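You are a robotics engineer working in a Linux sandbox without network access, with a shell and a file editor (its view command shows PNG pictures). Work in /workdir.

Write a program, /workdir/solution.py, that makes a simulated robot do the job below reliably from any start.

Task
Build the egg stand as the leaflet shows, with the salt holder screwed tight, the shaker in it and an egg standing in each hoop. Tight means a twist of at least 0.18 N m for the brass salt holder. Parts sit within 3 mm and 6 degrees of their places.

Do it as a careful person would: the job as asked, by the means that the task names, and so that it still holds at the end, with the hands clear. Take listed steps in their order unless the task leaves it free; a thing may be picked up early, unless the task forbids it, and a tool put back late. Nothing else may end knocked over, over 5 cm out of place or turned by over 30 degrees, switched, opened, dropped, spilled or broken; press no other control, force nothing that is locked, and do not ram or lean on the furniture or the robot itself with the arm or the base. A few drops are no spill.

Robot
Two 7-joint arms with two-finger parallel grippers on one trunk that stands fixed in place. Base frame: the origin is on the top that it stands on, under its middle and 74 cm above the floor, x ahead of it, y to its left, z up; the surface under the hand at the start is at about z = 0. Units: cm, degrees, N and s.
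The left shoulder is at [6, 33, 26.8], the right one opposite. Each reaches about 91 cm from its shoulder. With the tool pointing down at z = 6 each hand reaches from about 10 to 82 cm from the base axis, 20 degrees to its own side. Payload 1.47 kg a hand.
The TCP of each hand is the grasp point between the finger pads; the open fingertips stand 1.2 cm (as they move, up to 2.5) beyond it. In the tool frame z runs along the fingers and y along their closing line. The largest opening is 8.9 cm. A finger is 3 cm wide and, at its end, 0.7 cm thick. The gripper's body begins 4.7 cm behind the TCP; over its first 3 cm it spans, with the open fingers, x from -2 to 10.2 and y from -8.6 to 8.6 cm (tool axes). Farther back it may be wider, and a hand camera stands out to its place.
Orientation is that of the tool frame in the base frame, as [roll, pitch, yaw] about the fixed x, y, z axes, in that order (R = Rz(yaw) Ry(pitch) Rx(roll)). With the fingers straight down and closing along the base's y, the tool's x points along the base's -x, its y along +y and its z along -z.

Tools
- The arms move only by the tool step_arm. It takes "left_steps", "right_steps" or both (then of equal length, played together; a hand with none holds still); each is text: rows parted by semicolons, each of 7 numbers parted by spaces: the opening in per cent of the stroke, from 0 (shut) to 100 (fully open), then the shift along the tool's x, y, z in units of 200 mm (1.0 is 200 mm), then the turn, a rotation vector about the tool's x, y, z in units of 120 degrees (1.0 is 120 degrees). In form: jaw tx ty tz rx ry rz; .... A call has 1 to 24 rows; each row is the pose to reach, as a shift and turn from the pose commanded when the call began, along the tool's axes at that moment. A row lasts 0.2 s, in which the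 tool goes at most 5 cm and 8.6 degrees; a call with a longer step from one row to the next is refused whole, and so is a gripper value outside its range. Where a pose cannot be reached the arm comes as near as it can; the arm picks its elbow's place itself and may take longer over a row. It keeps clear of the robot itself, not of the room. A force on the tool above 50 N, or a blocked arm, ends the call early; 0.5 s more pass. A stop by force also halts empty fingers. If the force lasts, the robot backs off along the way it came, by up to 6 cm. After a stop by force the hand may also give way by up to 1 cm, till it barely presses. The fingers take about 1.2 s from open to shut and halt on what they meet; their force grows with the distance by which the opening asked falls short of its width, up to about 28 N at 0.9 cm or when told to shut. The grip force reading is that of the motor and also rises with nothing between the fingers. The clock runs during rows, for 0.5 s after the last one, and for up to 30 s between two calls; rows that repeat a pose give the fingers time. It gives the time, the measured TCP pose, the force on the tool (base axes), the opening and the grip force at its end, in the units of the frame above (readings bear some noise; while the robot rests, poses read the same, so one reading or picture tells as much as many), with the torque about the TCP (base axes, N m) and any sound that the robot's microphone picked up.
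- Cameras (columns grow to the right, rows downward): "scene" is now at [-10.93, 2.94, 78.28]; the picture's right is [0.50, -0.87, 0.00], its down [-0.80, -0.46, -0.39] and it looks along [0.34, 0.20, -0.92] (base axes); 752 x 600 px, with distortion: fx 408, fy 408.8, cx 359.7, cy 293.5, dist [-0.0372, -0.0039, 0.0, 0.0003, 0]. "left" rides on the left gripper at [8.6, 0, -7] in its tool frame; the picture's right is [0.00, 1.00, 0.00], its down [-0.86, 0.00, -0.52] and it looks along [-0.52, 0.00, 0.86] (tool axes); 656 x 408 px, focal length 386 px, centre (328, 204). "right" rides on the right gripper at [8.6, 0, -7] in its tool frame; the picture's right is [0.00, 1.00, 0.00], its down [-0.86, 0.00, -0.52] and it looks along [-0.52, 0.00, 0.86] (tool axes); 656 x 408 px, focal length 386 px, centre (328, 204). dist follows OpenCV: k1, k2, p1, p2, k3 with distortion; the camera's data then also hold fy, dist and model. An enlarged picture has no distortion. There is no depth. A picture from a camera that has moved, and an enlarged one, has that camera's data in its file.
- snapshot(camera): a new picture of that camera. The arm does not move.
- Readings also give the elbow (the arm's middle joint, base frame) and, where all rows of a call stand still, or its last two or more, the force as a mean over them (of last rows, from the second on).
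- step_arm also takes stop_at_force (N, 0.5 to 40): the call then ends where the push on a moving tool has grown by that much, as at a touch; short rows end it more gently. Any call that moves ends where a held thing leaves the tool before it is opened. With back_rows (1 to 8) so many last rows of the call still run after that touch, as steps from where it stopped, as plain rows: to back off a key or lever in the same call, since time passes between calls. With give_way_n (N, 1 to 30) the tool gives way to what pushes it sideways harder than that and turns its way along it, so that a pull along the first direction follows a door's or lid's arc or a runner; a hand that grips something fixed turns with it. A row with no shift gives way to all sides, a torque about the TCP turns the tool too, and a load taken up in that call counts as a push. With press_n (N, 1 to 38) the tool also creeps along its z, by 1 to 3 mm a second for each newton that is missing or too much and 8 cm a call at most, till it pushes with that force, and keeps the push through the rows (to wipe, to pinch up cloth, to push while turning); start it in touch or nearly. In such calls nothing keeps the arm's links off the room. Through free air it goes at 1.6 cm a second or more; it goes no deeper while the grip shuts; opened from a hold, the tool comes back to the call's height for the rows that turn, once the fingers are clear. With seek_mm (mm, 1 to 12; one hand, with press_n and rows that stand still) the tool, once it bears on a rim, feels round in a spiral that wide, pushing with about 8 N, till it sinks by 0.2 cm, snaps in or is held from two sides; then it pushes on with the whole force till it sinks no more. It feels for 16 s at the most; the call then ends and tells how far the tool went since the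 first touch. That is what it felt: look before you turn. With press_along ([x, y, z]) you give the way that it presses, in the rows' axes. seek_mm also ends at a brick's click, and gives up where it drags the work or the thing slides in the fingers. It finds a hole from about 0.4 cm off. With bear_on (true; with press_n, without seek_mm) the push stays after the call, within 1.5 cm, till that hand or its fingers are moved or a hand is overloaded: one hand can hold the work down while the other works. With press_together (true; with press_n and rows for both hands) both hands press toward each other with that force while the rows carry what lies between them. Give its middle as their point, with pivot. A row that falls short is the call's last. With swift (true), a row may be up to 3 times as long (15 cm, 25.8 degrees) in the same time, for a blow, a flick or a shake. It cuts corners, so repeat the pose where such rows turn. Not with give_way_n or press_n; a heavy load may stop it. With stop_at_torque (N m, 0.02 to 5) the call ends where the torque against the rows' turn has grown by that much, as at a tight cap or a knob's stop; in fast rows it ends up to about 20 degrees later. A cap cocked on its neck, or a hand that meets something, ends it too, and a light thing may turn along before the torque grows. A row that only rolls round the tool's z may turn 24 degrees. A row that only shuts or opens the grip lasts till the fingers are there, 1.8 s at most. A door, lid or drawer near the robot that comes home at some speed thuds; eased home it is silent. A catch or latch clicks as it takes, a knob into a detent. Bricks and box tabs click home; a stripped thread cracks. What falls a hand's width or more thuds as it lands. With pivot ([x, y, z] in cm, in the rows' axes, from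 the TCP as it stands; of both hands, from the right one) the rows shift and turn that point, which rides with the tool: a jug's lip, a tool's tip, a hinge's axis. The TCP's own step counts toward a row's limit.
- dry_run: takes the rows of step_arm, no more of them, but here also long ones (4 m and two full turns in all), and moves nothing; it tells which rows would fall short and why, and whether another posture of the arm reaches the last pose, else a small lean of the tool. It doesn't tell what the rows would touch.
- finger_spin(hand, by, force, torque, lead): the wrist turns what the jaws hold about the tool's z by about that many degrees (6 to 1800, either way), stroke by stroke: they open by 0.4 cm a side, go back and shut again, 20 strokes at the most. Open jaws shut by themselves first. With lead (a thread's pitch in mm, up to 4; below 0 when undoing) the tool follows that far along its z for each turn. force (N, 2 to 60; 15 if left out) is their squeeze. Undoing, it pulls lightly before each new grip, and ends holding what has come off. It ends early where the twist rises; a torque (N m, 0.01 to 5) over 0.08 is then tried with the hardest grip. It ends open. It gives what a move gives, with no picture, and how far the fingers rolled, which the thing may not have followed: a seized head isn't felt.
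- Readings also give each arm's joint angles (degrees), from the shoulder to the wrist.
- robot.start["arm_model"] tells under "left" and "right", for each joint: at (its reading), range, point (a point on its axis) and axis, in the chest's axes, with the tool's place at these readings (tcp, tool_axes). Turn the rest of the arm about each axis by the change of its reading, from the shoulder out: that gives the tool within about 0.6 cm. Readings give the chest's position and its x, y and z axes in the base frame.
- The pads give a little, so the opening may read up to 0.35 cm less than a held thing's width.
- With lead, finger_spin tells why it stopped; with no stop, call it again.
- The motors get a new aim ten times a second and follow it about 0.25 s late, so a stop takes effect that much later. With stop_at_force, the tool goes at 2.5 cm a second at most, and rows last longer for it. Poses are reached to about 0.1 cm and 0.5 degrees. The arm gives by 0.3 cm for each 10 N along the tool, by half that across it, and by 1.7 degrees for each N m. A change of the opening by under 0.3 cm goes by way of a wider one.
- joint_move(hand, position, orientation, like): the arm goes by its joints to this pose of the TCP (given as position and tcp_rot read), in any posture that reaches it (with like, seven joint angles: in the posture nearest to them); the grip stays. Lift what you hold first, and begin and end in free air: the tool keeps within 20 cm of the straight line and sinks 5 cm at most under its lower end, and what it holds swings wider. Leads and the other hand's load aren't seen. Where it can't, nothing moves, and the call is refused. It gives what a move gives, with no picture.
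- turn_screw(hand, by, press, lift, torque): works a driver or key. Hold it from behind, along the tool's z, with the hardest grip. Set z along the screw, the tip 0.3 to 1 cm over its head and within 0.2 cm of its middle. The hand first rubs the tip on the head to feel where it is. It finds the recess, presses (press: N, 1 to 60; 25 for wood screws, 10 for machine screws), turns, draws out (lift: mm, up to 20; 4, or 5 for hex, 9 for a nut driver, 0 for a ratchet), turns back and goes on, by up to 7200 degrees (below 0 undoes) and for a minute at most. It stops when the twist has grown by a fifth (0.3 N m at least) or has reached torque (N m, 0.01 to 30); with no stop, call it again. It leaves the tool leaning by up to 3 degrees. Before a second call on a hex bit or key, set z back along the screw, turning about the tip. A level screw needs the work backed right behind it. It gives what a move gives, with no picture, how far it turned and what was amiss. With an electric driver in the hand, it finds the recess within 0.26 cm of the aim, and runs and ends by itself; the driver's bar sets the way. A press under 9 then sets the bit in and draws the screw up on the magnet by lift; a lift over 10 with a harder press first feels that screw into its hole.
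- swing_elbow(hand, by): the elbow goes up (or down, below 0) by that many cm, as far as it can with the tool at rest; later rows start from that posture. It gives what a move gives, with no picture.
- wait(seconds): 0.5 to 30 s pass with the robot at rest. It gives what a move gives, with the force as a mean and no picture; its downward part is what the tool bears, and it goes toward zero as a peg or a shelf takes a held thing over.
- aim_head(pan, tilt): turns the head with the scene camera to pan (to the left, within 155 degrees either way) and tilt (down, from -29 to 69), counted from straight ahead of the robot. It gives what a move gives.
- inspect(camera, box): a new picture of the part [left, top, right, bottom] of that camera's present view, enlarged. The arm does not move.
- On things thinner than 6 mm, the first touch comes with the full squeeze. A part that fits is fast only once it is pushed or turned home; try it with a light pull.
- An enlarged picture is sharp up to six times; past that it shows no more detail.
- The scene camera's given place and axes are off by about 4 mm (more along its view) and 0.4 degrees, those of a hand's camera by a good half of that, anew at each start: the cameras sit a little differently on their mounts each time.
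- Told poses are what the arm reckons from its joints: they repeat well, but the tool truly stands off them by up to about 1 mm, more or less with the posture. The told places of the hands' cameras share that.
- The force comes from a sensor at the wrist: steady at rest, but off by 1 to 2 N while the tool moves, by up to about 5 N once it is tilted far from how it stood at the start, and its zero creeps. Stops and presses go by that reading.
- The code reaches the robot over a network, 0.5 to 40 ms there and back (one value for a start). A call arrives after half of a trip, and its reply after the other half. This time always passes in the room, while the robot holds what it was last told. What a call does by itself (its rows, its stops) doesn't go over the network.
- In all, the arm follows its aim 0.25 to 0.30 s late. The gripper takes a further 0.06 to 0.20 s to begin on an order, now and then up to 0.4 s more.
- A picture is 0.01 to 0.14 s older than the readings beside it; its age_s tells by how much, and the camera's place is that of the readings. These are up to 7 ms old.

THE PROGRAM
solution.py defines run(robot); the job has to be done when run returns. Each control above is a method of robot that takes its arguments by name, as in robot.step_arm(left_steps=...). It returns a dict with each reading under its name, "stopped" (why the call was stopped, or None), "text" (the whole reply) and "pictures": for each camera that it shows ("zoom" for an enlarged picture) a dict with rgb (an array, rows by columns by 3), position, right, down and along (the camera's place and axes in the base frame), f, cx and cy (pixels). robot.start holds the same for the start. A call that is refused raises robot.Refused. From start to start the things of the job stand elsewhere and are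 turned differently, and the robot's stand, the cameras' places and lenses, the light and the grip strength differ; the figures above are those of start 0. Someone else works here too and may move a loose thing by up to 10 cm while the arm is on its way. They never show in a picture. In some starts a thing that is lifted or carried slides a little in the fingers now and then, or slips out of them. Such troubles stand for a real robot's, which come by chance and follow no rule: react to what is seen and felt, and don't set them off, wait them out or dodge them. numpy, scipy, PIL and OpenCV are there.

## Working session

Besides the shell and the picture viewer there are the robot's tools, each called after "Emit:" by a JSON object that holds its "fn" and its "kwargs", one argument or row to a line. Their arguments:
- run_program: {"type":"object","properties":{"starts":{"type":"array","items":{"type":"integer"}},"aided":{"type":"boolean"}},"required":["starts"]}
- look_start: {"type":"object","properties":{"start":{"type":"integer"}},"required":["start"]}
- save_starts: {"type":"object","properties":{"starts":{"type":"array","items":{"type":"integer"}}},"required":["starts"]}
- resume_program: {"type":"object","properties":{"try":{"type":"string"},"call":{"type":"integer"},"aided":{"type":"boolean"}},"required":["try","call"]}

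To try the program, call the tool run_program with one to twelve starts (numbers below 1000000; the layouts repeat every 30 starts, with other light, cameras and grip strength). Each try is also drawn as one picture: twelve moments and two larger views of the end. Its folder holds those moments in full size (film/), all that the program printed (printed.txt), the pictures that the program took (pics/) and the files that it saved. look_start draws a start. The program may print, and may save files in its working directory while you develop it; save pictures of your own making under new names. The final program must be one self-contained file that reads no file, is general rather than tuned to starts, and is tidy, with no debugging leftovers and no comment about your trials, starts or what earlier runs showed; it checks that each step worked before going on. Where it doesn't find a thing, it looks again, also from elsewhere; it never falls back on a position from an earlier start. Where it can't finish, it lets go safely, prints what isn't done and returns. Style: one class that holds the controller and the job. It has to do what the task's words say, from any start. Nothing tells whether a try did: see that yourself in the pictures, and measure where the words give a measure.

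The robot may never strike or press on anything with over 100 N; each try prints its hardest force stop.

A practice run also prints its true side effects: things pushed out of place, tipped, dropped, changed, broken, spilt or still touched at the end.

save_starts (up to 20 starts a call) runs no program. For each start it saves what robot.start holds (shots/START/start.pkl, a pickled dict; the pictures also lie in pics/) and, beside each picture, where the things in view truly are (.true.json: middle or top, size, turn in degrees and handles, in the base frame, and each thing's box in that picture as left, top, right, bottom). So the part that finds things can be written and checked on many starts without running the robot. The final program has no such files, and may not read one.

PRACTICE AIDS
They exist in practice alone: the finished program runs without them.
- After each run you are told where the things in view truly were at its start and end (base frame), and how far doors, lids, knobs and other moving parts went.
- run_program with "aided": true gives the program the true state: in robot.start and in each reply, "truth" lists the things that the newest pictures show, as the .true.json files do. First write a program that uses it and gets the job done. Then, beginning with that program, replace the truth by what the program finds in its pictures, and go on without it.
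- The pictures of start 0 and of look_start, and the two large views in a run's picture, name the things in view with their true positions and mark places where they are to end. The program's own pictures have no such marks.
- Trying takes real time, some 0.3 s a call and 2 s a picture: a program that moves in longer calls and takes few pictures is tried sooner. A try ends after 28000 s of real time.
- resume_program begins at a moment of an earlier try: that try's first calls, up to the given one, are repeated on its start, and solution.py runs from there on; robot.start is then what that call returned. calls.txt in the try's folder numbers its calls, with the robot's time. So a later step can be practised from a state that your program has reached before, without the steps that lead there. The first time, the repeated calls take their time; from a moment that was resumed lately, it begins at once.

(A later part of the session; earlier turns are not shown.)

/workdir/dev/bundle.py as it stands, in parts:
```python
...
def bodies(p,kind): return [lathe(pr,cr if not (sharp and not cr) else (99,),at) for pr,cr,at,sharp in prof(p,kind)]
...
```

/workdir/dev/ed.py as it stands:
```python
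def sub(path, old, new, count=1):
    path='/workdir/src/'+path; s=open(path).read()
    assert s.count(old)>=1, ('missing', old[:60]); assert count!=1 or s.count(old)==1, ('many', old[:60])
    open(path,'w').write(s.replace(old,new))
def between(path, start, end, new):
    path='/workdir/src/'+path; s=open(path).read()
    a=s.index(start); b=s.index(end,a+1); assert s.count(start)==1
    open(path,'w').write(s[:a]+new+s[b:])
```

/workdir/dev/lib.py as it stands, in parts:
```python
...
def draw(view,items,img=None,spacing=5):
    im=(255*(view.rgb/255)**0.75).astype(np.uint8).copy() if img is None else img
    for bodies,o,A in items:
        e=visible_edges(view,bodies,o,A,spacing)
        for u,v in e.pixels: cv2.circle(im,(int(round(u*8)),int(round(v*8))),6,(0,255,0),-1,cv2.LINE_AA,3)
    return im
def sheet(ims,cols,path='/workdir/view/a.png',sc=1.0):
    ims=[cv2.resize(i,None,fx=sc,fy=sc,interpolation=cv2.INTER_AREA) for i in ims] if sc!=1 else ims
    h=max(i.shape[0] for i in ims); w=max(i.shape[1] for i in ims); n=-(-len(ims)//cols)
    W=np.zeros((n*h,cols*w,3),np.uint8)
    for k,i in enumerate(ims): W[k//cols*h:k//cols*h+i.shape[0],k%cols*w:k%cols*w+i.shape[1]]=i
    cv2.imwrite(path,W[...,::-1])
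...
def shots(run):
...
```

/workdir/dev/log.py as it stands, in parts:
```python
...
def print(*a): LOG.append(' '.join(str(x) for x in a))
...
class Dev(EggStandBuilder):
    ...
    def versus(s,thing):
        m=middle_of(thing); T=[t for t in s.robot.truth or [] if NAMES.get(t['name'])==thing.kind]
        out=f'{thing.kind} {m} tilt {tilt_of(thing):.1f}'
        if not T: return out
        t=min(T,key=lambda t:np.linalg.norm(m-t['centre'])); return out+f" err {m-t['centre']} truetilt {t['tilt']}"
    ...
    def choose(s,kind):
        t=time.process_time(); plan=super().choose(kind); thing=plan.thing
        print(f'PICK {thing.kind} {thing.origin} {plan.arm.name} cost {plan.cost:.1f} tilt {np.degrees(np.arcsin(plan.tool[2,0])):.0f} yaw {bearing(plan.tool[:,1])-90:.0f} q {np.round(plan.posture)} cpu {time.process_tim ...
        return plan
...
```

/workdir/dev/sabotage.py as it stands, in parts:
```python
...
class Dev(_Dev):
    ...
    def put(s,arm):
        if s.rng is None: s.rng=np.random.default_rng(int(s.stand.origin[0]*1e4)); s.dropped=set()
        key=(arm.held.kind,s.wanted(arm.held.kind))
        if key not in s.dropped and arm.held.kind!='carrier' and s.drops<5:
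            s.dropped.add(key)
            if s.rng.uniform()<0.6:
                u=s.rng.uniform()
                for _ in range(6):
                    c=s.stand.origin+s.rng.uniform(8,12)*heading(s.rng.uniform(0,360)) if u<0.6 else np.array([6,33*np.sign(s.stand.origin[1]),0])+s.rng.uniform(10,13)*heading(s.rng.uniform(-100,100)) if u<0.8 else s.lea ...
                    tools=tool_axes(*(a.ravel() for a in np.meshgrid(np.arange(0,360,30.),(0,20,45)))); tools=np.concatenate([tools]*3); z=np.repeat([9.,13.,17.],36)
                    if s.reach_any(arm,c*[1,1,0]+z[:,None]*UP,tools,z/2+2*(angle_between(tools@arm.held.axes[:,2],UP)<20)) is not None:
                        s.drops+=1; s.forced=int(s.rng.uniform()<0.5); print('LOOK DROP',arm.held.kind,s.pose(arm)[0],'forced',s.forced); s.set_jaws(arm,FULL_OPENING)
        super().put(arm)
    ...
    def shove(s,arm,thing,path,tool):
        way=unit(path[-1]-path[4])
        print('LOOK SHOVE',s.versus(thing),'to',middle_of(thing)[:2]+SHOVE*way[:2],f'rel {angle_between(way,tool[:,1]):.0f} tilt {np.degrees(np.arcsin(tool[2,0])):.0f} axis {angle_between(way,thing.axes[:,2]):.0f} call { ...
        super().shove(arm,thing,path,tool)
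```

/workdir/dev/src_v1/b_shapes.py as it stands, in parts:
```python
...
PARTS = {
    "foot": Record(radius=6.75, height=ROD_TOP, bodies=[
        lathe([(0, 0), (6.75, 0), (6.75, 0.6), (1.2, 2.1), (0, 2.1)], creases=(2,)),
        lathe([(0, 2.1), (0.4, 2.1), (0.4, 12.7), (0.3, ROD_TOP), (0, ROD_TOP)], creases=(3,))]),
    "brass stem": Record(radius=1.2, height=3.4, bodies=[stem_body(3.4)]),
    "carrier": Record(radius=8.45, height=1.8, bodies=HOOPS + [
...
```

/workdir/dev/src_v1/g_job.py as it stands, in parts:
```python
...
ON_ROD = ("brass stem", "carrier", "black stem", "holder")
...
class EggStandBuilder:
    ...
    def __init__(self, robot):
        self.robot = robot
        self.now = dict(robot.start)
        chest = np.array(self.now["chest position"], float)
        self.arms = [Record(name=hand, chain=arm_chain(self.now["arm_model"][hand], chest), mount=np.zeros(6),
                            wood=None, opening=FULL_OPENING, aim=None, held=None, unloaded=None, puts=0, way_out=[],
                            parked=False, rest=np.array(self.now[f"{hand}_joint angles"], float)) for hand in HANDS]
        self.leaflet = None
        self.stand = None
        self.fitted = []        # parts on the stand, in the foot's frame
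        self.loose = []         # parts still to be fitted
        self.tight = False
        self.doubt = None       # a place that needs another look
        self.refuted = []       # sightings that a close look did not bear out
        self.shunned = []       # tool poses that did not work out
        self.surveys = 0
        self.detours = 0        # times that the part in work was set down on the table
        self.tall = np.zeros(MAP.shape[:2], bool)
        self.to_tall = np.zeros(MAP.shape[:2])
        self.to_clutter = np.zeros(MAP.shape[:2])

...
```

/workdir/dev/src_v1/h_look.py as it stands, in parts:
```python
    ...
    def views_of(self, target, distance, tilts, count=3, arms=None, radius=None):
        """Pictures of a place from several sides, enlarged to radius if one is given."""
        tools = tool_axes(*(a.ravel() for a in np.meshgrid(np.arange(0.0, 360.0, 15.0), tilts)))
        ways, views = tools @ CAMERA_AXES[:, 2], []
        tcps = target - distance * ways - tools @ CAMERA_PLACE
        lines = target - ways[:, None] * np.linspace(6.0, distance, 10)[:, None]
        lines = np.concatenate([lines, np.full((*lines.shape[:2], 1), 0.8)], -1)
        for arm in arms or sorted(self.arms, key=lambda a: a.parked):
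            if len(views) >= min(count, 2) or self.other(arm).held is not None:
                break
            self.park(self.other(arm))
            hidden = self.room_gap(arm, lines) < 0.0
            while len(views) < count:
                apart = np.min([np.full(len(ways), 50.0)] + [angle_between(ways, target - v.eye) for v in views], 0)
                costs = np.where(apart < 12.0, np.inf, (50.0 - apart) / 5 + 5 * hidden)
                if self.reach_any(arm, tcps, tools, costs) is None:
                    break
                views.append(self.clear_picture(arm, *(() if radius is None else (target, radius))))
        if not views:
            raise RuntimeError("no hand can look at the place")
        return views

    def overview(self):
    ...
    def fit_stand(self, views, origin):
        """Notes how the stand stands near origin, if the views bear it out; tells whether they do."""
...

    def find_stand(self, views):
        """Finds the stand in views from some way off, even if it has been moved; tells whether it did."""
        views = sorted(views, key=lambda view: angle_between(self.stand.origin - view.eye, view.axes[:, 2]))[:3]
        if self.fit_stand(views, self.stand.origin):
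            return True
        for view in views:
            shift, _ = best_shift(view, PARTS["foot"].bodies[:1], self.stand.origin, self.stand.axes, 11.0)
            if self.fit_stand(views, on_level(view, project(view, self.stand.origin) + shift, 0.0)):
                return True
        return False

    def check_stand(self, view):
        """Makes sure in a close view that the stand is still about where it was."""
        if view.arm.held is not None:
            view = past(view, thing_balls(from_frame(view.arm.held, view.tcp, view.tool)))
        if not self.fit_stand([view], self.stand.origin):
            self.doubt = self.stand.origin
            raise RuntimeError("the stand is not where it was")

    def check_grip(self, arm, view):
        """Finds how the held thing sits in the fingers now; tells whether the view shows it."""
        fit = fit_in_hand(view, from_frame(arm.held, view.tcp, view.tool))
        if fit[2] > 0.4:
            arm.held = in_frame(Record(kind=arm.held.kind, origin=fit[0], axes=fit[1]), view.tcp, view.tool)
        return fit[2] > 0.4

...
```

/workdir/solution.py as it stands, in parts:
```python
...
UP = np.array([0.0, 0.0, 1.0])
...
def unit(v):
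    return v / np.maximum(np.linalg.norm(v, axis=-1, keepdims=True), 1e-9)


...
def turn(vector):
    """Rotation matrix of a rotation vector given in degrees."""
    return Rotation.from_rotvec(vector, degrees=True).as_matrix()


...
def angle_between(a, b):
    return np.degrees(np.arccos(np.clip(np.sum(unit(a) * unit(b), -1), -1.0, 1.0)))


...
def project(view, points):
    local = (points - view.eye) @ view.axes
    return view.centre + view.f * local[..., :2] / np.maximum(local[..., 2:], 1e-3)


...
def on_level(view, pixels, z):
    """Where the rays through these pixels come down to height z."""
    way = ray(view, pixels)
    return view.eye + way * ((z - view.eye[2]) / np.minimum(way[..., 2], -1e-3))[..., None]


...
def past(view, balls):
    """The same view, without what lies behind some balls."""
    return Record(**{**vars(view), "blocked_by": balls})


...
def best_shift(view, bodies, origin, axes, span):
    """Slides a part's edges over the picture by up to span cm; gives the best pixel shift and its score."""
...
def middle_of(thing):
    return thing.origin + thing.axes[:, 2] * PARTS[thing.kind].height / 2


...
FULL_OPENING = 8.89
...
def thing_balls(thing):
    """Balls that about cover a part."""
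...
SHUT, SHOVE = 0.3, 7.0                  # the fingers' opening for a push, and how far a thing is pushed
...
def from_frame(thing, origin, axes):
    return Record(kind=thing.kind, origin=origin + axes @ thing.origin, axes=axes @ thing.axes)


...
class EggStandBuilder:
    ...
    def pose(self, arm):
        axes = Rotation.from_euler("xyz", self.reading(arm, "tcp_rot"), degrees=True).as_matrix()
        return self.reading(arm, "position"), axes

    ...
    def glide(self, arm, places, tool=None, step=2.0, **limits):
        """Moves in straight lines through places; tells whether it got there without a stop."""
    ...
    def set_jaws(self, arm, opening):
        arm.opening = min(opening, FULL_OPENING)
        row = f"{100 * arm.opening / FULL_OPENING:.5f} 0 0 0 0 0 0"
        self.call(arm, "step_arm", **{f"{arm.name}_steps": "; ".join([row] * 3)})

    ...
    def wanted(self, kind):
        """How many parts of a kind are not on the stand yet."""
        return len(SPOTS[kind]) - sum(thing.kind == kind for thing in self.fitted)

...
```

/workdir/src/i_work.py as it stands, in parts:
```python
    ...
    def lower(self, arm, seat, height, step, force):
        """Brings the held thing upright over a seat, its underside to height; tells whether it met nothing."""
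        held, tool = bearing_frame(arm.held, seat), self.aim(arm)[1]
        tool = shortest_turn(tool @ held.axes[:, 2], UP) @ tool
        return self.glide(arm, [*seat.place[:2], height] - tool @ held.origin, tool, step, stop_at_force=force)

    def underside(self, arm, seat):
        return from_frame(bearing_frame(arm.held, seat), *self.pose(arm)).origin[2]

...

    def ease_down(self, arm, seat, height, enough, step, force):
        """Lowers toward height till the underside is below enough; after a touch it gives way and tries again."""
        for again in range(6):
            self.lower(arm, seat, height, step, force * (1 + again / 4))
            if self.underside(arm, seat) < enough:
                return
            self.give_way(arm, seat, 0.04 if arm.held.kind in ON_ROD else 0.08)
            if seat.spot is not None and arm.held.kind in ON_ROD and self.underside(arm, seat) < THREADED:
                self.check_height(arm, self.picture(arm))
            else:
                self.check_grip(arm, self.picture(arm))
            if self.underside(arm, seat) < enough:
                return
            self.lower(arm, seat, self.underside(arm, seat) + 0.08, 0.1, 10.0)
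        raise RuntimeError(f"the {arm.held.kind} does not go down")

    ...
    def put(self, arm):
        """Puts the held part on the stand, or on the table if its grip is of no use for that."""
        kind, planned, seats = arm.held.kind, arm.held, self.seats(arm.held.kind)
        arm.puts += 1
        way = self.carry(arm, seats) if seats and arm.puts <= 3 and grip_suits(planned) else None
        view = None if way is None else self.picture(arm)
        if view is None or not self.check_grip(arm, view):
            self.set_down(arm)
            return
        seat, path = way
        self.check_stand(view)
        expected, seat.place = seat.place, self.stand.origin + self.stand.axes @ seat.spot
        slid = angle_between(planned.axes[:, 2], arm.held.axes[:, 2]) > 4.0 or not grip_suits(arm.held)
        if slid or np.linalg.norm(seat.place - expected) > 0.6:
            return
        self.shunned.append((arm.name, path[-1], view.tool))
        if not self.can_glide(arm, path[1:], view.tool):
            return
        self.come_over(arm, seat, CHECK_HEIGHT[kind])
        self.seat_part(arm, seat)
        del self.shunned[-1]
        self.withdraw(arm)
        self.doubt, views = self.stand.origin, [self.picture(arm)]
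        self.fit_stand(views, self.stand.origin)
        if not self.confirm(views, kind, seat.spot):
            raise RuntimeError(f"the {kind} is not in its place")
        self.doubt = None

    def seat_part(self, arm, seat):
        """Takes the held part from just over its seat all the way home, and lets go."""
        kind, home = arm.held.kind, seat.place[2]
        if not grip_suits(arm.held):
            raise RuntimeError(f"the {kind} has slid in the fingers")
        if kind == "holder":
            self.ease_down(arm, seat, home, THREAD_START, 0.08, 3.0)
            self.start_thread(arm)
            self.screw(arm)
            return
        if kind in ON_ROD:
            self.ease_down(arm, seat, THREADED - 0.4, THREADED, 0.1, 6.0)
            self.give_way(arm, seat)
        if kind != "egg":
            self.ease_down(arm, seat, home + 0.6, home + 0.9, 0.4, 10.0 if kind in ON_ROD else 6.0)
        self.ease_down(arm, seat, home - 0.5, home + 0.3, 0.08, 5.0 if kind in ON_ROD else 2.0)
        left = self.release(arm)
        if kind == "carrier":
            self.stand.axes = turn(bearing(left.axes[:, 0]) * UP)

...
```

```bash
cd /workdir; grep -h -i "^review.* [2-4] egg" runs/019*/log.txt runs/022*/log.txt runs/023*/log.txt runs/025*/log.txt runs/028*/log.txt | python3 -c "
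import sys,re,numpy as np,collections
D=collections.defaultdict(list)
for l in sys.stdin:
    m=re.search(r'tilt ([\d.]+) err \[(.*?)\] truetilt (\d+) sup ([\d.]+) score ([\d.]+)',l)
    if m and np.linalg.norm(np.array(m[2].split(),float))<1: D[int(m[3])].append(float(m[1]))
for k in sorted(D): print(k,len(D[k]),np.round(np.percentile(D[k],[0,10,50,90,100]),1))
"; grep -n "^PICK egg\|STUDY\|eview\|REVIEW\|Setback" runs/019_start155/log.txt | tail -32 | cut -c1-150
```

```text
0 82 [0.1 0.5 1.2 1.9 2.2]
1 104 [0.2 0.6 1.4 2.7 4.1]
2 60 [0.5 1.  2.2 3.6 4.6]
3 48 [1.4 2.1 3.4 4.3 5.1]
4 35 [1.7 2.6 4.  4.7 5.5]
5 6 [3.6 3.7 5.  5.4 5.4]
6 2 [5.  5.1 5.3 5.5 5.6]
7 2 [7.4 7.4 7.6 7.8 7.8]
16 2 [13.1 13.3 14.  14.6 14.8]
209:review 1 egg [39.98 -3.99  7.68] tilt 1.4 err [-0.12  0.11 -0.02] truetilt 0 sup 0.88 score 0.88
210:PICK egg [32.51 35.12  0.05] right cost 1.9 tilt 15 yaw -55 q [ 64.  53.   0.  58.  15.  62. -68.] cpu 1.8 call 261
233:review 1 egg [35.63  0.42  7.7 ] tilt 0.8 err [-0.07  0.12 -0.  ] truetilt 0 sup 0.98 score 0.98
234:PICK egg [23.06 10.73 -0.01] right cost 2.5 tilt -15 yaw -204 q [ 60.   9.   0. 125.  20.  49.  71.] cpu 3.2 call 286
256:review 1 egg [29.65 -1.2   7.66] tilt 0.8 err [-0.05 -0.   -0.04] truetilt 1 sup 0.99 score 0.89
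257:PICK egg [55.4  39.37  2.38] left cost 7.4 tilt -30 yaw -158 q [-12.  56.   0.  50.   5. 103.  10.] cpu 2.5 call 308
258:STUDY egg [57.7  41.03  2.19] tilt 93.3 err [-0.1   0.23 -0.01] truetilt 93 score 0.86
259:PICK egg [55.47 39.27  2.35] left cost 7.0 tilt -30 yaw -127 q [-19.  45.   0.  70.  16.  90.  30.] cpu 2.7 call 318
281:PICK egg [20.98  8.27  0.  ] right cost 3.0 tilt -15 yaw -195 q [ 61.   6.   0. 129.  19.  50.  63.] cpu 2.1 call 342
284:Setback: the egg is not where it was seen.
287:REVIEW-BAD 3 egg [ 38.35 -10.01   7.79] tilt 0.2 err [5.85 1.59 0.09] truetilt 1 sup 0.76 score 0.00
289:PICK egg [20.6   9.58  2.32] right cost 3.2 tilt 30 yaw 29 q [  33.   41.   35.   87.   -5.   84. -142.] cpu 1.1 call 356
290:STUDY egg [23.14 10.93  2.24] tilt 86.1 err [-0.06  0.13  0.04] truetilt 87 score 0.72
291:PICK egg [20.64  9.6   2.05] right cost 3.2 tilt 30 yaw 28 q [  32.   40.   35.   87.   -4.   83. -141.] cpu 1.1 call 362
313:review 1 egg [38.31 -9.96  7.84] tilt 2.6 err [-0.09  0.04  0.14] truetilt 7 sup 0.87 score 0.92
315:review 4 shaker [33.95 -5.58 16.86] tilt 0.4 err [-0.05  0.02  0.06] truetilt 0 sup 0.79 score 0.80
316:review 4 egg [ 32.34 -11.54   7.65] tilt 1.5 err [-0.16  0.06 -0.05] truetilt 1 sup 0.95 score 0.89
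317:review 4 egg [27.96 -7.12  7.66] tilt 0.1 err [-0.14  0.08 -0.04] truetilt 0 sup 0.92 score 0.84
318:review 4 egg [39.97 -3.96  7.69] tilt 1.6 err [-0.13  0.14 -0.01] truetilt 0 sup 0.89 score 0.94
319:review 4 egg [35.6   0.45  7.73] tilt 1.6 err [-0.1   0.15  0.03] truetilt 0 sup 0.94 score 0.93
320:review 4 egg [29.59 -1.14  7.72] tilt 1.2 err [-0.11  0.06  0.02] truetilt 1 sup 0.92 score 0.89
321:REVIEW-BAD 4 egg [38.26 -9.94  7.68] tilt 7.8 err [-0.14  0.06 -0.02] truetilt 7 sup 0.88 score 0.90
323:REVIEW-BAD 3 egg [38.27 -9.91  7.76] tilt 7.4 err [-0.13  0.09  0.06] truetilt 7 sup 0.91 score 0.92
324:PICK egg [ 38.61 -10.05   4.94] right cost 4.5 tilt 45 yaw -37 q [   9.   18.    0.  108.   31.   89. -144.] cpu 1.8 call 402
346:review 1 egg [38.29 -9.94  7.76] tilt 0.1 err [-0.21  0.16  0.06] truetilt 1 sup 1.00 score 0.97
348:review 4 shaker [33.94 -5.56 16.88] tilt 0.4 err [-0.06  0.04  0.08] truetilt 0 sup 0.86 score 0.85
349:review 4 egg [ 32.32 -11.53   7.72] tilt 1.3 err [-0.18  0.07  0.02] truetilt 1 sup 0.96 score 0.84
350:review 4 egg [27.96 -7.12  7.73] tilt 0.7 err [-0.14  0.08  0.03] truetilt 0 sup 0.88 score 0.82
351:review 4 egg [39.98 -3.95  7.72] tilt 1.0 err [-0.12  0.15  0.02] truetilt 0 sup 0.90 score 0.95
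352:review 4 egg [35.61  0.43  7.7 ] tilt 1.4 err [-0.09  0.13  0.  ] truetilt 0 sup 0.92 score 0.92
353:review 4 egg [29.6  -1.15  7.74] tilt 0.8 err [-0.1   0.05  0.04] truetilt 1 sup 0.93 score 0.87
354:review 4 egg [38.35 -9.97  7.71] tilt 1.7 err [-0.15  0.13  0.01] truetilt 1 sup 0.88 score 0.90
```

```bash
cd /workdir; ls runs | sed 's/_.*//' | sort | uniq -c | tail -16 | tr '\n' ' '; echo; for f in runs/01[6-9]*/ runs/02[0-79]*/; do g=$f/log.txt; [ -f $g ] || g=$f/printed.txt; if grep -q "slipped out" $g; then echo "== $f $(grep -c 'slipped out' $g) $(tail -3 $g | grep -v '^end' | tail -1 | cut -c1-60)"; grep -B1 -A1 "slipped out" $g | cut -c1-130; fi; done 2>/dev/null | head -90
```

```text
      6 014       1 015      12 016      12 017       1 018      12 019       1 020       1 021      12 022      12 023      12 024       4 025       2 026       1 027       6 028       2 029 
== runs/016_start8/ 1 The egg stand is built.
   75 t161 step_arm l  p[34.02, -2.45, 11.49] F[0.6, 0.0, -1.0] M[-0.03, 0.09, 0.03] w2.6 g25.8 
Setback: the carrier slipped out of the fingers.
LOOK AGAIN [45.47 14.17 18.9 ] call 76
== runs/016_start9/ 1 The egg stand is built.
   152 t275 step_arm l  p[30.08, -18.6, 11.84] F[-0.2, 0.7, -0.1] M[-0.09, -0.02, -0.01] w3.32 g0.0 stopped in row 4 (left hand): 
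Setback: the holder slipped out of the fingers.
LOOK AGAIN [ 30.06 -18.59   7.92] call 152
== runs/019_start169/ 1 The egg stand is built.
   80 t161 step_arm l  p[34.62, -33.06, 11.34] F[-0.8, 0.2, 0.3] M[-0.03, -0.12, 0.01] w1.6 g0.1 stopped in row 4 (left hand): the
Setback: the carrier slipped out of the fingers.
LOOK AGAIN [ 34.53 -33.2    7.92] call 80
== runs/022_start219/ 1 The egg stand is built.
   150 t279 step_arm l  p[30.06, -4.99, 11.87] F[-0.2, -0.3, -0.2] M[0.04, -0.02, 0.01] w3.32 g0.0 stopped in row 4 (left hand): t
Setback: the holder slipped out of the fingers.
LOOK AGAIN [30.11 -5.02  7.99] call 150
== runs/023_start269/ 1 The egg stand is built.
   208 t469 step_arm l  p[4.06, -10.32, 13.21] F[0.1, -0.2, -0.4] M[0.03, 0.03, -0.01] w2.6 g0.1 stopped in row 4 (left hand): the
Setback: the shaker slipped out of the fingers.
LOOK AGAIN [  3.86 -10.03   8.09] call 208
== runs/024_start300/ 1 The egg stand is built.
Setback: the brass stem slipped out of the fingers.
Setback: the stand is not where it was.
== runs/025_start300/ 2 Not fitted: 1 x shaker, 6 x egg.
   88 t176 step_arm r  p[25.31, -8.49, 11.38] F[0.4, -0.3, -0.4] M[0.02, 0.05, -0.02] w1.61 g0.2 
Setback: the carrier slipped out of the fingers.
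LOOK AGAIN [25.17 -8.57  7.96] call 88
--
   199 t443 step_arm l  p[15.59, -3.24, 13.34] F[1.9, 0.9, -1.0] M[-0.09, 0.32, 0.08] w2.47 g0.0 
Setback: the shaker slipped out of the fingers.
LOOK AGAIN [14.85 -3.07  8.01] call 199
```

```bash
cd /workdir; cat dev/lib.py | head -50; grep -n "def fit_shape" -A48 src/c_vision.py; rm -f view/a.png; ls runs/028_start137/pics | grep -v json | sed -n '18,34p' | tr '\n' ' '
```

```text
import glob,json,sys,pickle,os
src=''.join(open(f).read() for f in sorted(glob.glob('/workdir/src/[a-e]_*.py')))
exec(compile(src,'lib_src','exec'))
np.set_printoptions(precision=3,suppress=True,linewidth=170)
def loadpic(path):
    d=json.load(open(path[:-4]+'.json')); d={k:(np.array(v) if isinstance(v,list) else v) for k,v in d.items()}
    d['rgb']=cv2.imread(path)[...,::-1].copy(); return d
def loadview(path,width=8.89,mount=np.zeros(6)):
    p=loadpic(path); A=np.stack([p[k] for k in ('right','down','along')],1); R=Rotation.from_matrix(A@CAMERA_AXES.T).as_matrix()
    return make_view(p,p['position']-R@CAMERA_PLACE,R,width,mount)
def draw(view,items,img=None,spacing=5):
    im=(255*(view.rgb/255)**0.75).astype(np.uint8).copy() if img is None else img
    for bodies,o,A in items:
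        e=visible_edges(view,bodies,o,A,spacing)
        for u,v in e.pixels: cv2.circle(im,(int(round(u*8)),int(round(v*8))),6,(0,255,0),-1,cv2.LINE_AA,3)
    return im
def sheet(ims,cols,path='/workdir/view/a.png',sc=1.0):
    ims=[cv2.resize(i,None,fx=sc,fy=sc,interpolation=cv2.INTER_AREA) for i in ims] if sc!=1 else ims
    h=max(i.shape[0] for i in ims); w=max(i.shape[1] for i in ims); n=-(-len(ims)//cols)
    W=np.zeros((n*h,cols*w,3),np.uint8)
    for k,i in enumerate(ims): W[k//cols*h:k//cols*h+i.shape[0],k%cols*w:k%cols*w+i.shape[1]]=i
    cv2.imwrite(path,W[...,::-1])
NAMES={'egg stand foot':'foot','short brass stem':'brass stem','egg carrier':'carrier','long black stem':'black stem','brass salt holder':'holder','blue salt shaker':'shaker','boiled egg':'egg'}
def surveys(pat='runs/*/survey.pkl'):
    for f in sorted(glob.glob('/workdir/'+pat)):
        d=pickle.load(open(f,'rb')); s=int(f.split('start')[-1].split('/')[0]); T=[]
        for t in d['truth']:
            if not any(u['name']==t['name'] and flat_distance(u['centre'],t['centre'])<1 for u in T): T.append(t)
        vs=[]
        for v in d['views']:
            w=make_view(v['pic'],np.array(v['tcp']),Rotation.from_euler('xyz',v['rot'],degrees=True).as_matrix(),8.89,np.zeros(6)); w.hand=v['hand']; w.q=v['q']; vs.append(w)
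        yield s,vs,T,d
def shots(run):
    out=[]
    for d in pickle.load(open(glob.glob(f'/workdir/runs/{run}*/shots.pkl')[0],'rb')):
        v=make_view(d['pic'],d['tcp'],d['tool'],d['width'],d['mount']); v.d=Record(**d)
        for k in ('held','stand'):
            if d[k]: setattr(v.d,k,Record(**d[k]))
        v.d.fitted=[Record(**t) for t in d['fitted']]; v.d.loose=[Record(**t) for t in d['loose']]
        out.append(v)
    return out
def crop(view,items,at,rad,size=420,gamma=0.7,spacing=4):
    c=project(view,np.array(at,float)); r=rad*view.f/np.linalg.norm(at-view.eye); k=size/2/r
    M=np.array([[k,0,size/2-k*c[0]],[0,k,size/2-k*c[1]]])
    im=cv2.warpAffine((255*(view.rgb/255)**gamma).astype(np.uint8),M,(size,size),flags=cv2.INTER_CUBIC)
    for bodies,o,A in items:
        e=visible_edges(view,bodies,o,A,spacing)
        for u,v in e.pixels@M[:,:2].T+M[:,2]: cv2.circle(im,(int(round(u*8)),int(round(v*8))),7,(0,255,0),-1,cv2.LINE_AA,3)
    return im
def thing_from(t):
146:def fit_shape(views, bodies, origin, axes, spread, reach=0.4, frame=np.eye(3), pivot=0.0, mount=None):
147-    """Moves a part until its edges lie on those in the views.
148-
149-    spread gives how far it may be off: three shifts and three turns about the axes of frame, the
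150-    turns about the point pivot cm up its axis. With a mount, that is refined too, in place.
151-    Gives origin, axes and the share of the edge points that found an edge.
152-    """
153-    sigma = np.array(spread, float).clip(1e-4)
154-    if mount is not None:
155-        sigma = np.concatenate([sigma, [0.3, 0.3, 0.3, 0.4, 0.4, 0.4]])
156-    state = np.zeros(len(sigma))
157-    middle, first_axes, support = origin + pivot * axes[:, 2], axes, 0.0
158-    for window in np.geomspace(reach, min(reach, 0.04), 6):
159-        rows, misses, weights, widths = [], [], [], []
160-        for view in views:
161-            edges = visible_edges(view, bodies, origin, axes)
162-            if len(edges.points) < 4:
163-                continue
164-            pixels = max(2, int(round(window * np.median(edges.scale))))
165-            offset, clearness = nearest_edges(view, edges, pixels)
166-            row = [edges.across @ frame,
167-                   np.radians(np.cross(edges.points - origin - pivot * axes[:, 2], edges.across)) @ frame]
168-            if mount is not None:
169-                row += [-edges.across @ view.axes,
170-                        -np.radians(np.cross(edges.points - view.eye, edges.across)) @ view.axes]
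171-            rows.append(np.hstack(row))
172-            misses.append(offset / edges.scale)
173-            weights.append(clearness)
174-            widths.append(max(1.0, pixels / 3) / edges.scale)
175-        if not rows:
176-            return origin, axes, 0.0
177-        rows, misses, weights, widths = (np.concatenate(a) for a in (rows, misses, weights, widths))
178-        step = np.zeros(len(sigma))
179-        for slack in (4.0, 2.0, 1.0, 1.0):
180-            fitting = 1 / (1 + ((misses - rows @ step) / (slack * widths)) ** 2) ** 2
181-            weighted = rows.T * (0.2 * weights * fitting / widths ** 2)
182-            step = np.linalg.solve(weighted @ rows + np.diag(sigma ** -2.0), weighted @ misses - state / sigma ** 2)
183-        support = float(np.mean(weights * (np.abs(misses - rows @ step) < 1.5 * widths)))
184-        state += step
185-        axes = turn(frame @ state[3:6]) @ first_axes
186-        origin = middle + frame @ state[:3] - pivot * axes[:, 2]
187-        if mount is not None:
188-            mount += step[6:]
189-            for view in views:
190-                set_mount(view, mount)
191-    return origin, axes, support
192-
193-
194-def search_shape(views, bodies, origin, axes, twists, span, spread, frame=np.eye(3), pivot=0.0):
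079_right.png 086_left.png 088_left.png 091_zoom.png 094_zoom.png 098_zoom.png 122_left.png 135_left.png 140_left.png 142_left.png 144_left.png 148_left.png 152_left.png 154_left.png 156_left.png 160_left.png 164_left.png 
```

```bash
cd /workdir; python3 - <<'E'
exec(open('dev/lib.py').read())
V=shots('028_start137'); ims=[]
for v in V:
    if v.d.by=='put' and v.d.n<330:
        print(v.d.n,v.d.held.kind,v.eye,v.axes[:,2])
        if v.d.n in(111,) or len(ims)==1 and v.d.n>140: ims.append(draw(v,[(PARTS['foot'].bodies,v.d.stand.origin,v.d.stand.axes)]))
sheet(ims,2)
E
```

```text
111 brass stem [41.77  16.174 28.719] [-0.18   0.669 -0.721]
122 brass stem [41.681 16.334 28.839] [-0.181  0.667 -0.723]
133 brass stem [41.74  16.344 28.788] [-0.18   0.671 -0.72 ]
175 brass stem [30.248 19.278 28.748] [ 0.493  0.49  -0.719]
185 brass stem [41.68  16.325 29.149] [-0.18   0.668 -0.722]
196 brass stem [41.681 16.284 29.058] [-0.183  0.672 -0.718]
238 brass stem [30.238 19.097 28.778] [ 0.493  0.495 -0.716]
248 brass stem [41.65  16.204 29.018] [-0.183  0.673 -0.717]Traceback (most recent call last):
  File "<stdin>", line 5, in <module>
AttributeError: 'NoneType' object has no attribute 'kind'
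```

```bash
cd /workdir; python3 - <<'E'
exec(open('dev/lib.py').read())
V=shots('028_start137'); ims=[]
for v in V:
    if v.d.n in(111,175): ims.append(draw(v,[(PARTS['foot'].bodies,v.d.stand.origin,v.d.stand.axes)]))
sheet(ims,2)
E
```

```text
(no output)
```

View /workdir/view/a.png

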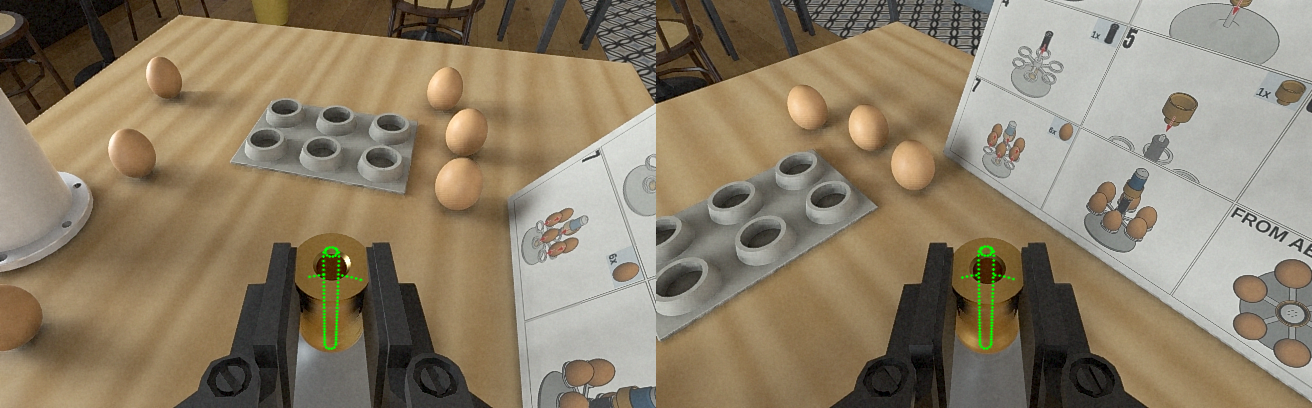

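```bash
cd /workdir; cp -r src dev/src_v2; cp solution.py dev/final_v2.py; grep -n "check_stand\|find_stand" src/*.py dev/log.py | cut -c1-140; python3 - <<'E'
exec(open('dev/ed.py').read())
between('src/h_look.py','    def find_stand(self, views):','    def check_grip(self','''    def find_stand(self, views):
        """Finds the stand in views from some way off, even if it has been moved; tells whether it did."""
        views = sorted(views, key=lambda view: angle_between(self.stand.origin - view.eye, view.axes[:, 2]))[:3]
        self.stand_found = self.fit_stand(views, self.stand.origin)
        for view in views:
            if not self.stand_found:
                shift, _ = best_shift(view, PARTS["foot"].bodies[:1], self.stand.origin, self.stand.axes, 11.0)
                self.stand_found = self.fit_stand(views, on_level(view, project(view, self.stand.origin) + shift, 0.0))
        return self.stand_found

    def check_stand(self, arm, view):
        """Makes sure that the stand is about where it was: in a close view, or else by a look from around it."""
        view = past(view, thing_balls(from_frame(arm.held, view.tcp, view.tool)))
        if not (self.fit_stand([view], self.stand.origin) or (self.stand_found and arm.puts > 1)):
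            self.doubt = self.stand.origin
            raise RuntimeError("the stand does not show where it was")

''')
sub('src/i_work.py','self.check_stand(view)','self.check_stand(arm, view)')
sub('src/g_job.py','''        self.stand = None
''','''        self.stand = None
        self.stand_found = False    # whether the last look from around the stand showed it
''')
sub('src/h_look.py','''        if not views:
            raise RuntimeError("no hand can look at the place")
        return views
''','''        if not views and distance > 40.0:
            raise RuntimeError("no hand can look at the place")
        return views or self.views_of(target, distance + 11.0, [0.0, 15.0, 31.0, 50.0], count, arms, radius)
''')
E
grep -n "def between" -A12 dev/ed.py; sed -n '/def find_stand/,/def check_height/p' src/h_look.py
```

```text
src/h_look.py:106:            self.find_stand(self.views_of(self.stand.origin, 40.0, [15.0, 31.0], arms=[arm]))
src/h_look.py:157:        self.find_stand(views)
src/h_look.py:166:        if flat_distance(place, self.stand.origin) < 20.0 and self.find_stand(views) and not holding:
src/h_look.py:195:    def find_stand(self, views):
src/h_look.py:206:    def check_stand(self, view):
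src/i_work.py:283:        self.check_stand(view)
src/i_work.py:409:        self.find_stand(views)
5:def between(path, start, end, new):
6-    path='/workdir/src/'+path; s=open(path).read()
7-    a=s.index(start); b=s.index(end,a+1); assert s.count(start)==1
8-    open(path,'w').write(s[:a]+new+s[b:])
    def find_stand(self, views):
        """Finds the stand in views from some way off, even if it has been moved; tells whether it did."""
        views = sorted(views, key=lambda view: angle_between(self.stand.origin - view.eye, view.axes[:, 2]))[:3]
        if self.fit_stand(views, self.stand.origin):
            return True
        for view in views:
            shift, _ = best_shift(view, PARTS["foot"].bodies[:1], self.stand.origin, self.stand.axes, 11.0)
            if self.fit_stand(views, on_level(view, project(view, self.stand.origin) + shift, 0.0)):
                return True
        return False

    def check_stand(self, view):
        """Makes sure in a close view that the stand is still about where it was."""
        if view.arm.held is not None:
            view = past(view, thing_balls(from_frame(view.arm.held, view.tcp, view.tool)))
        if not self.fit_stand([view], self.stand.origin):
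            self.doubt = self.stand.origin
            raise RuntimeError("the stand is not where it was")

    def check_grip(self, arm, view):
        """Finds how the held thing sits in the fingers now; tells whether the view shows it."""
        fit = fit_in_hand(view, from_frame(arm.held, view.tcp, view.tool))
        if fit[2] > 0.4:
            arm.held = in_frame(Record(kind=arm.held.kind, origin=fit[0], axes=fit[1]), view.tcp, view.tool)
        return fit[2] > 0.4

    def check_height(self, arm, view):Traceback (most recent call last):
  File "<stdin>", line 2, in <module>
  File "<string>", line 6, in between
FileNotFoundError: [Errno 2] No such file or directory: '/workdir/src/src/h_look.py'
```

```bash
cd /workdir; python3 - <<'E'
exec(open('dev/ed.py').read())
between('h_look.py','    def find_stand(self, views):','    def check_grip(self','''    def find_stand(self, views):
        """Finds the stand in views from some way off, even if it has been moved; tells whether it did."""
        views = sorted(views, key=lambda view: angle_between(self.stand.origin - view.eye, view.axes[:, 2]))[:3]
        self.stand_found = self.fit_stand(views, self.stand.origin)
        for view in views:
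            if not self.stand_found:
                shift, _ = best_shift(view, PARTS["foot"].bodies[:1], self.stand.origin, self.stand.axes, 11.0)
                self.stand_found = self.fit_stand(views, on_level(view, project(view, self.stand.origin) + shift, 0.0))
        return self.stand_found

    def check_stand(self, arm, view):
        """Makes sure that the stand is about where it was: in a close view, or else by a look from around it."""
        view = past(view, thing_balls(from_frame(arm.held, view.tcp, view.tool)))
        if not (self.fit_stand([view], self.stand.origin) or (self.stand_found and arm.puts > 1)):
            self.doubt = self.stand.origin
            raise RuntimeError("the stand does not show where it was")

''')
sub('i_work.py','self.check_stand(view)','self.check_stand(arm, view)')
sub('g_job.py','''        self.stand = None
''','''        self.stand = None
        self.stand_found = False    # whether the last look from around the stand showed it
''')
sub('h_look.py','''        if not views:
            raise RuntimeError("no hand can look at the place")
        return views
''','''        if not views and distance > 40.0:
            raise RuntimeError("no hand can look at the place")
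        return views or self.views_of(target, distance + 11.0, [0.0, 15.0, 31.0, 50.0], count, arms, radius)
''')
sub('i_work.py','''    def ease_down(self, arm, seat, height, enough, step, force):
        """Lowers toward height till the underside is below enough; after a touch it gives way and tries again."""
        for again in range(6):
            self.lower(arm, seat, height, step, force * (1 + again / 4))
            if self.underside(arm, seat) < enough:
                return
''','''    def ease_down(self, arm, seat, height, enough, step, force, slack=0.0):
        """Lowers toward height till the underside is below enough, or by slack more for each new try.

        After a touch it gives way and tries again.
        """
        for again in range(6):
            self.lower(arm, seat, height, step, force * (1 + again / 4))
            if self.underside(arm, seat) < enough + again * slack:
                return
''')
sub('i_work.py','''        self.ease_down(arm, seat, home - 0.5, home + 0.3, 0.08, 5.0 if kind in ON_ROD else 2.0)
''','''        # The fingertips may reach a hoop just before the egg does.
        self.ease_down(arm, seat, home - 0.5, home + 0.3, 0.08, 5.0 if kind in ON_ROD else 2.0, 0.12 * (kind == "egg"))
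''')
E
sed -n '80,200p' dev/log.py | cut -c1-220; sed -n '/def __init__/,/tall = /p' src/g_job.py; cat dev/sum.py
```

```text
    def note_things(s,*a,**k):
        super().note_things(*a,**k)
        print('noted',' | '.join(f'{t.kind[:5]} {middle_of(t)[0]:.0f},{middle_of(t)[1]:.0f} {t.score:.2f}'+(f' t{tilt_of(t):.0f}' if tilt_of(t)>1 else '') for t in s.loose))
def run(robot):
    d=Dev(Spy(robot))
    try: d.build()
    except Exception: print(traceback.format_exc())
    finally:
        builtins.print('\n'.join(l[:200] for l in LOG if l.startswith(('Setback','Giving','Not fitted','The ','Traceback')))[-900:])
        print('end t',d.now['time'],'cpu',time.process_time()); pickle.dump(d.shots,open('shots.pkl','wb')); open('log.txt','w').write('\n'.join(LOG)+'\n')
    def __init__(self, robot):
        self.robot = robot
        self.now = dict(robot.start)
        chest = np.array(self.now["chest position"], float)
        self.arms = [Record(name=hand, chain=arm_chain(self.now["arm_model"][hand], chest), mount=np.zeros(6),
                            wood=None, opening=FULL_OPENING, aim=None, held=None, unloaded=None, puts=0, way_out=[],
                            parked=False, rest=np.array(self.now[f"{hand}_joint angles"], float)) for hand in HANDS]
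        self.leaflet = None
        self.stand = None
        self.stand_found = False    # whether the last look from around the stand showed it
        self.fitted = []        # parts on the stand, in the foot's frame
        self.loose = []         # parts still to be fitted
        self.tight = False
        self.doubt = None       # a place that needs another look
        self.refuted = []       # sightings that a close look did not bear out
        self.shunned = []       # tool poses that did not work out
        self.surveys = 0
        self.detours = 0        # times that the part in work was set down on the table
        self.tall = np.zeros(MAP.shape[:2], bool)
import sys,glob,re,pickle,numpy as np
for d in sorted(sum([glob.glob(f'/workdir/runs/{a}*') for a in sys.argv[1:]],[])):
    try: L=open(d+'/log.txt').read().split('\n')
    except FileNotFoundError: continue
    out=[]; kind=''
    for l in L:
        if l.startswith('PICK'):
            kind=l.split('[')[0][5:].strip(); c=float(re.search(r'cost ([\d.]+)',l)[1])
            if c>6: out.append(re.sub(r' q \[.*\]','',l))
        elif l.startswith(('Setback','Giving','Not fit','LOOK','STUDY','SIGHT','REVIEW-BAD','HEIGHT','Traceback','CARRY None')) or 'REFUSED' in l[:14] or 'DRY' in l[:9] or ('CARRY' in l and 'table' in l): out.append(l[:170])
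        elif l.startswith('grip'):
            m=np.array(re.search(r'moved \[(.*?)\]',l)[1].split(),float); e=re.search(r'err \[(.*?)\]',l); t=float(re.search(r'turned ([\d.]+)',l)[1])
            tt=re.search(r'tilt ([\d.]+) err.*truetilt (\d+)',l)
            if np.abs(m).max()>0.25 or t>3 or l.endswith('False') or (e and np.abs(np.array(e[1].split(),float)).max()>0.32) or (tt and abs(float(tt[1])-float(tt[2]))>3): out.append(l[:170])
        elif l.startswith(('sight','review')):
            if float(re.search(r'score ([\d.]+)',l)[1])<0.56 or l.startswith('sight False'): out.append(l[:170])
        elif l.startswith('stand'):
            e=re.search(r'err \[(.*?)\]',l)
            if ' False ' in l or (e and np.abs(np.array(e[1].split(),float)).max()>0.35): out.append(l[:170])
        elif l.startswith('   ') and ('stopped' in l or 'left the tool' in l) and not re.search(r"force': [235]\.0",l) and 'finger_spin' not in l and 'fingers rolled' not in l: out.append(kind+' '+l.strip()[:150])
        elif l.startswith('      >') and ('sound' in l or ' hear' in l): out.append(kind+' '+l.strip()[:150])
    S=pickle.load(open(d+'/shots.pkl','rb')); last={}
    for s in S[-4:]:
        for t in s['truth'] or []:
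            if t['centre'][2]>3.6: last[t['name'][-6:],round(t['centre'][0]/2),round(t['centre'][1]/2)]=t['tilt']
    roll=sum(float(x) for l in L for x in re.findall(r'fingers rolled: ([\d.]+)',l))
    print('==',d.split('/')[-1],L[-2][:40],'roll',roll,'tilts',[v for k,v in last.items() if 'egg' in k[0]],'other',max([v for k,v in last.items() if 'egg' not in k[0] and 'aflet' not in k[0]],default=None),'noway',sum(l.startswith('NO WAY') for l in L))
    for l in out[:int(__import__('os').environ.get('N',14))]: print('  ',re.sub(r' +',' ',l))
```

```bash
cd /workdir; cat > dev/sabotage2.py <<'E'
_Dev=Dev
class Dev(_Dev):
    dropped=None; rng=None; drops=0
    def put(s,arm):
        if s.rng is None: s.rng=np.random.default_rng(int(abs(s.stand.origin[0])*1e4)); s.dropped=set()
        kind=arm.held.kind; key=(kind,s.wanted(kind))
        if key not in s.dropped and s.drops<3:
            s.dropped.add(key)
            if s.rng.uniform()<{'brass stem':.55,'carrier':.2,'black stem':.55,'holder':.45,'shaker':.7,'egg':.1}[kind]:
                tcp,tool=s.pose(arm); s.drops+=1
                s.glide(arm,tcp+1.0*UP,tool@turn(np.array([*s.rng.uniform(-9,9,2),0])))
                print('LOOK DROP',kind,s.pose(arm)[0],'stand',s.stand.origin[:2]); s.set_jaws(arm,FULL_OPENING)
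        super().put(arm)
    def shove(s,arm,thing,path,tool):
        way=unit(path[-1]-path[4])
        print('LOOK SHOVE',s.versus(thing),'to',middle_of(thing)[:2]+SHOVE*way[:2],f'call {s.robot.n}')
        super().shove(arm,thing,path,tool)
E
cat src/*.py dev/log.py dev/sabotage2.py > solution.py; python3 -c "import solution"; awk 'length>120' src/*.py
```

```text
(no output)
```

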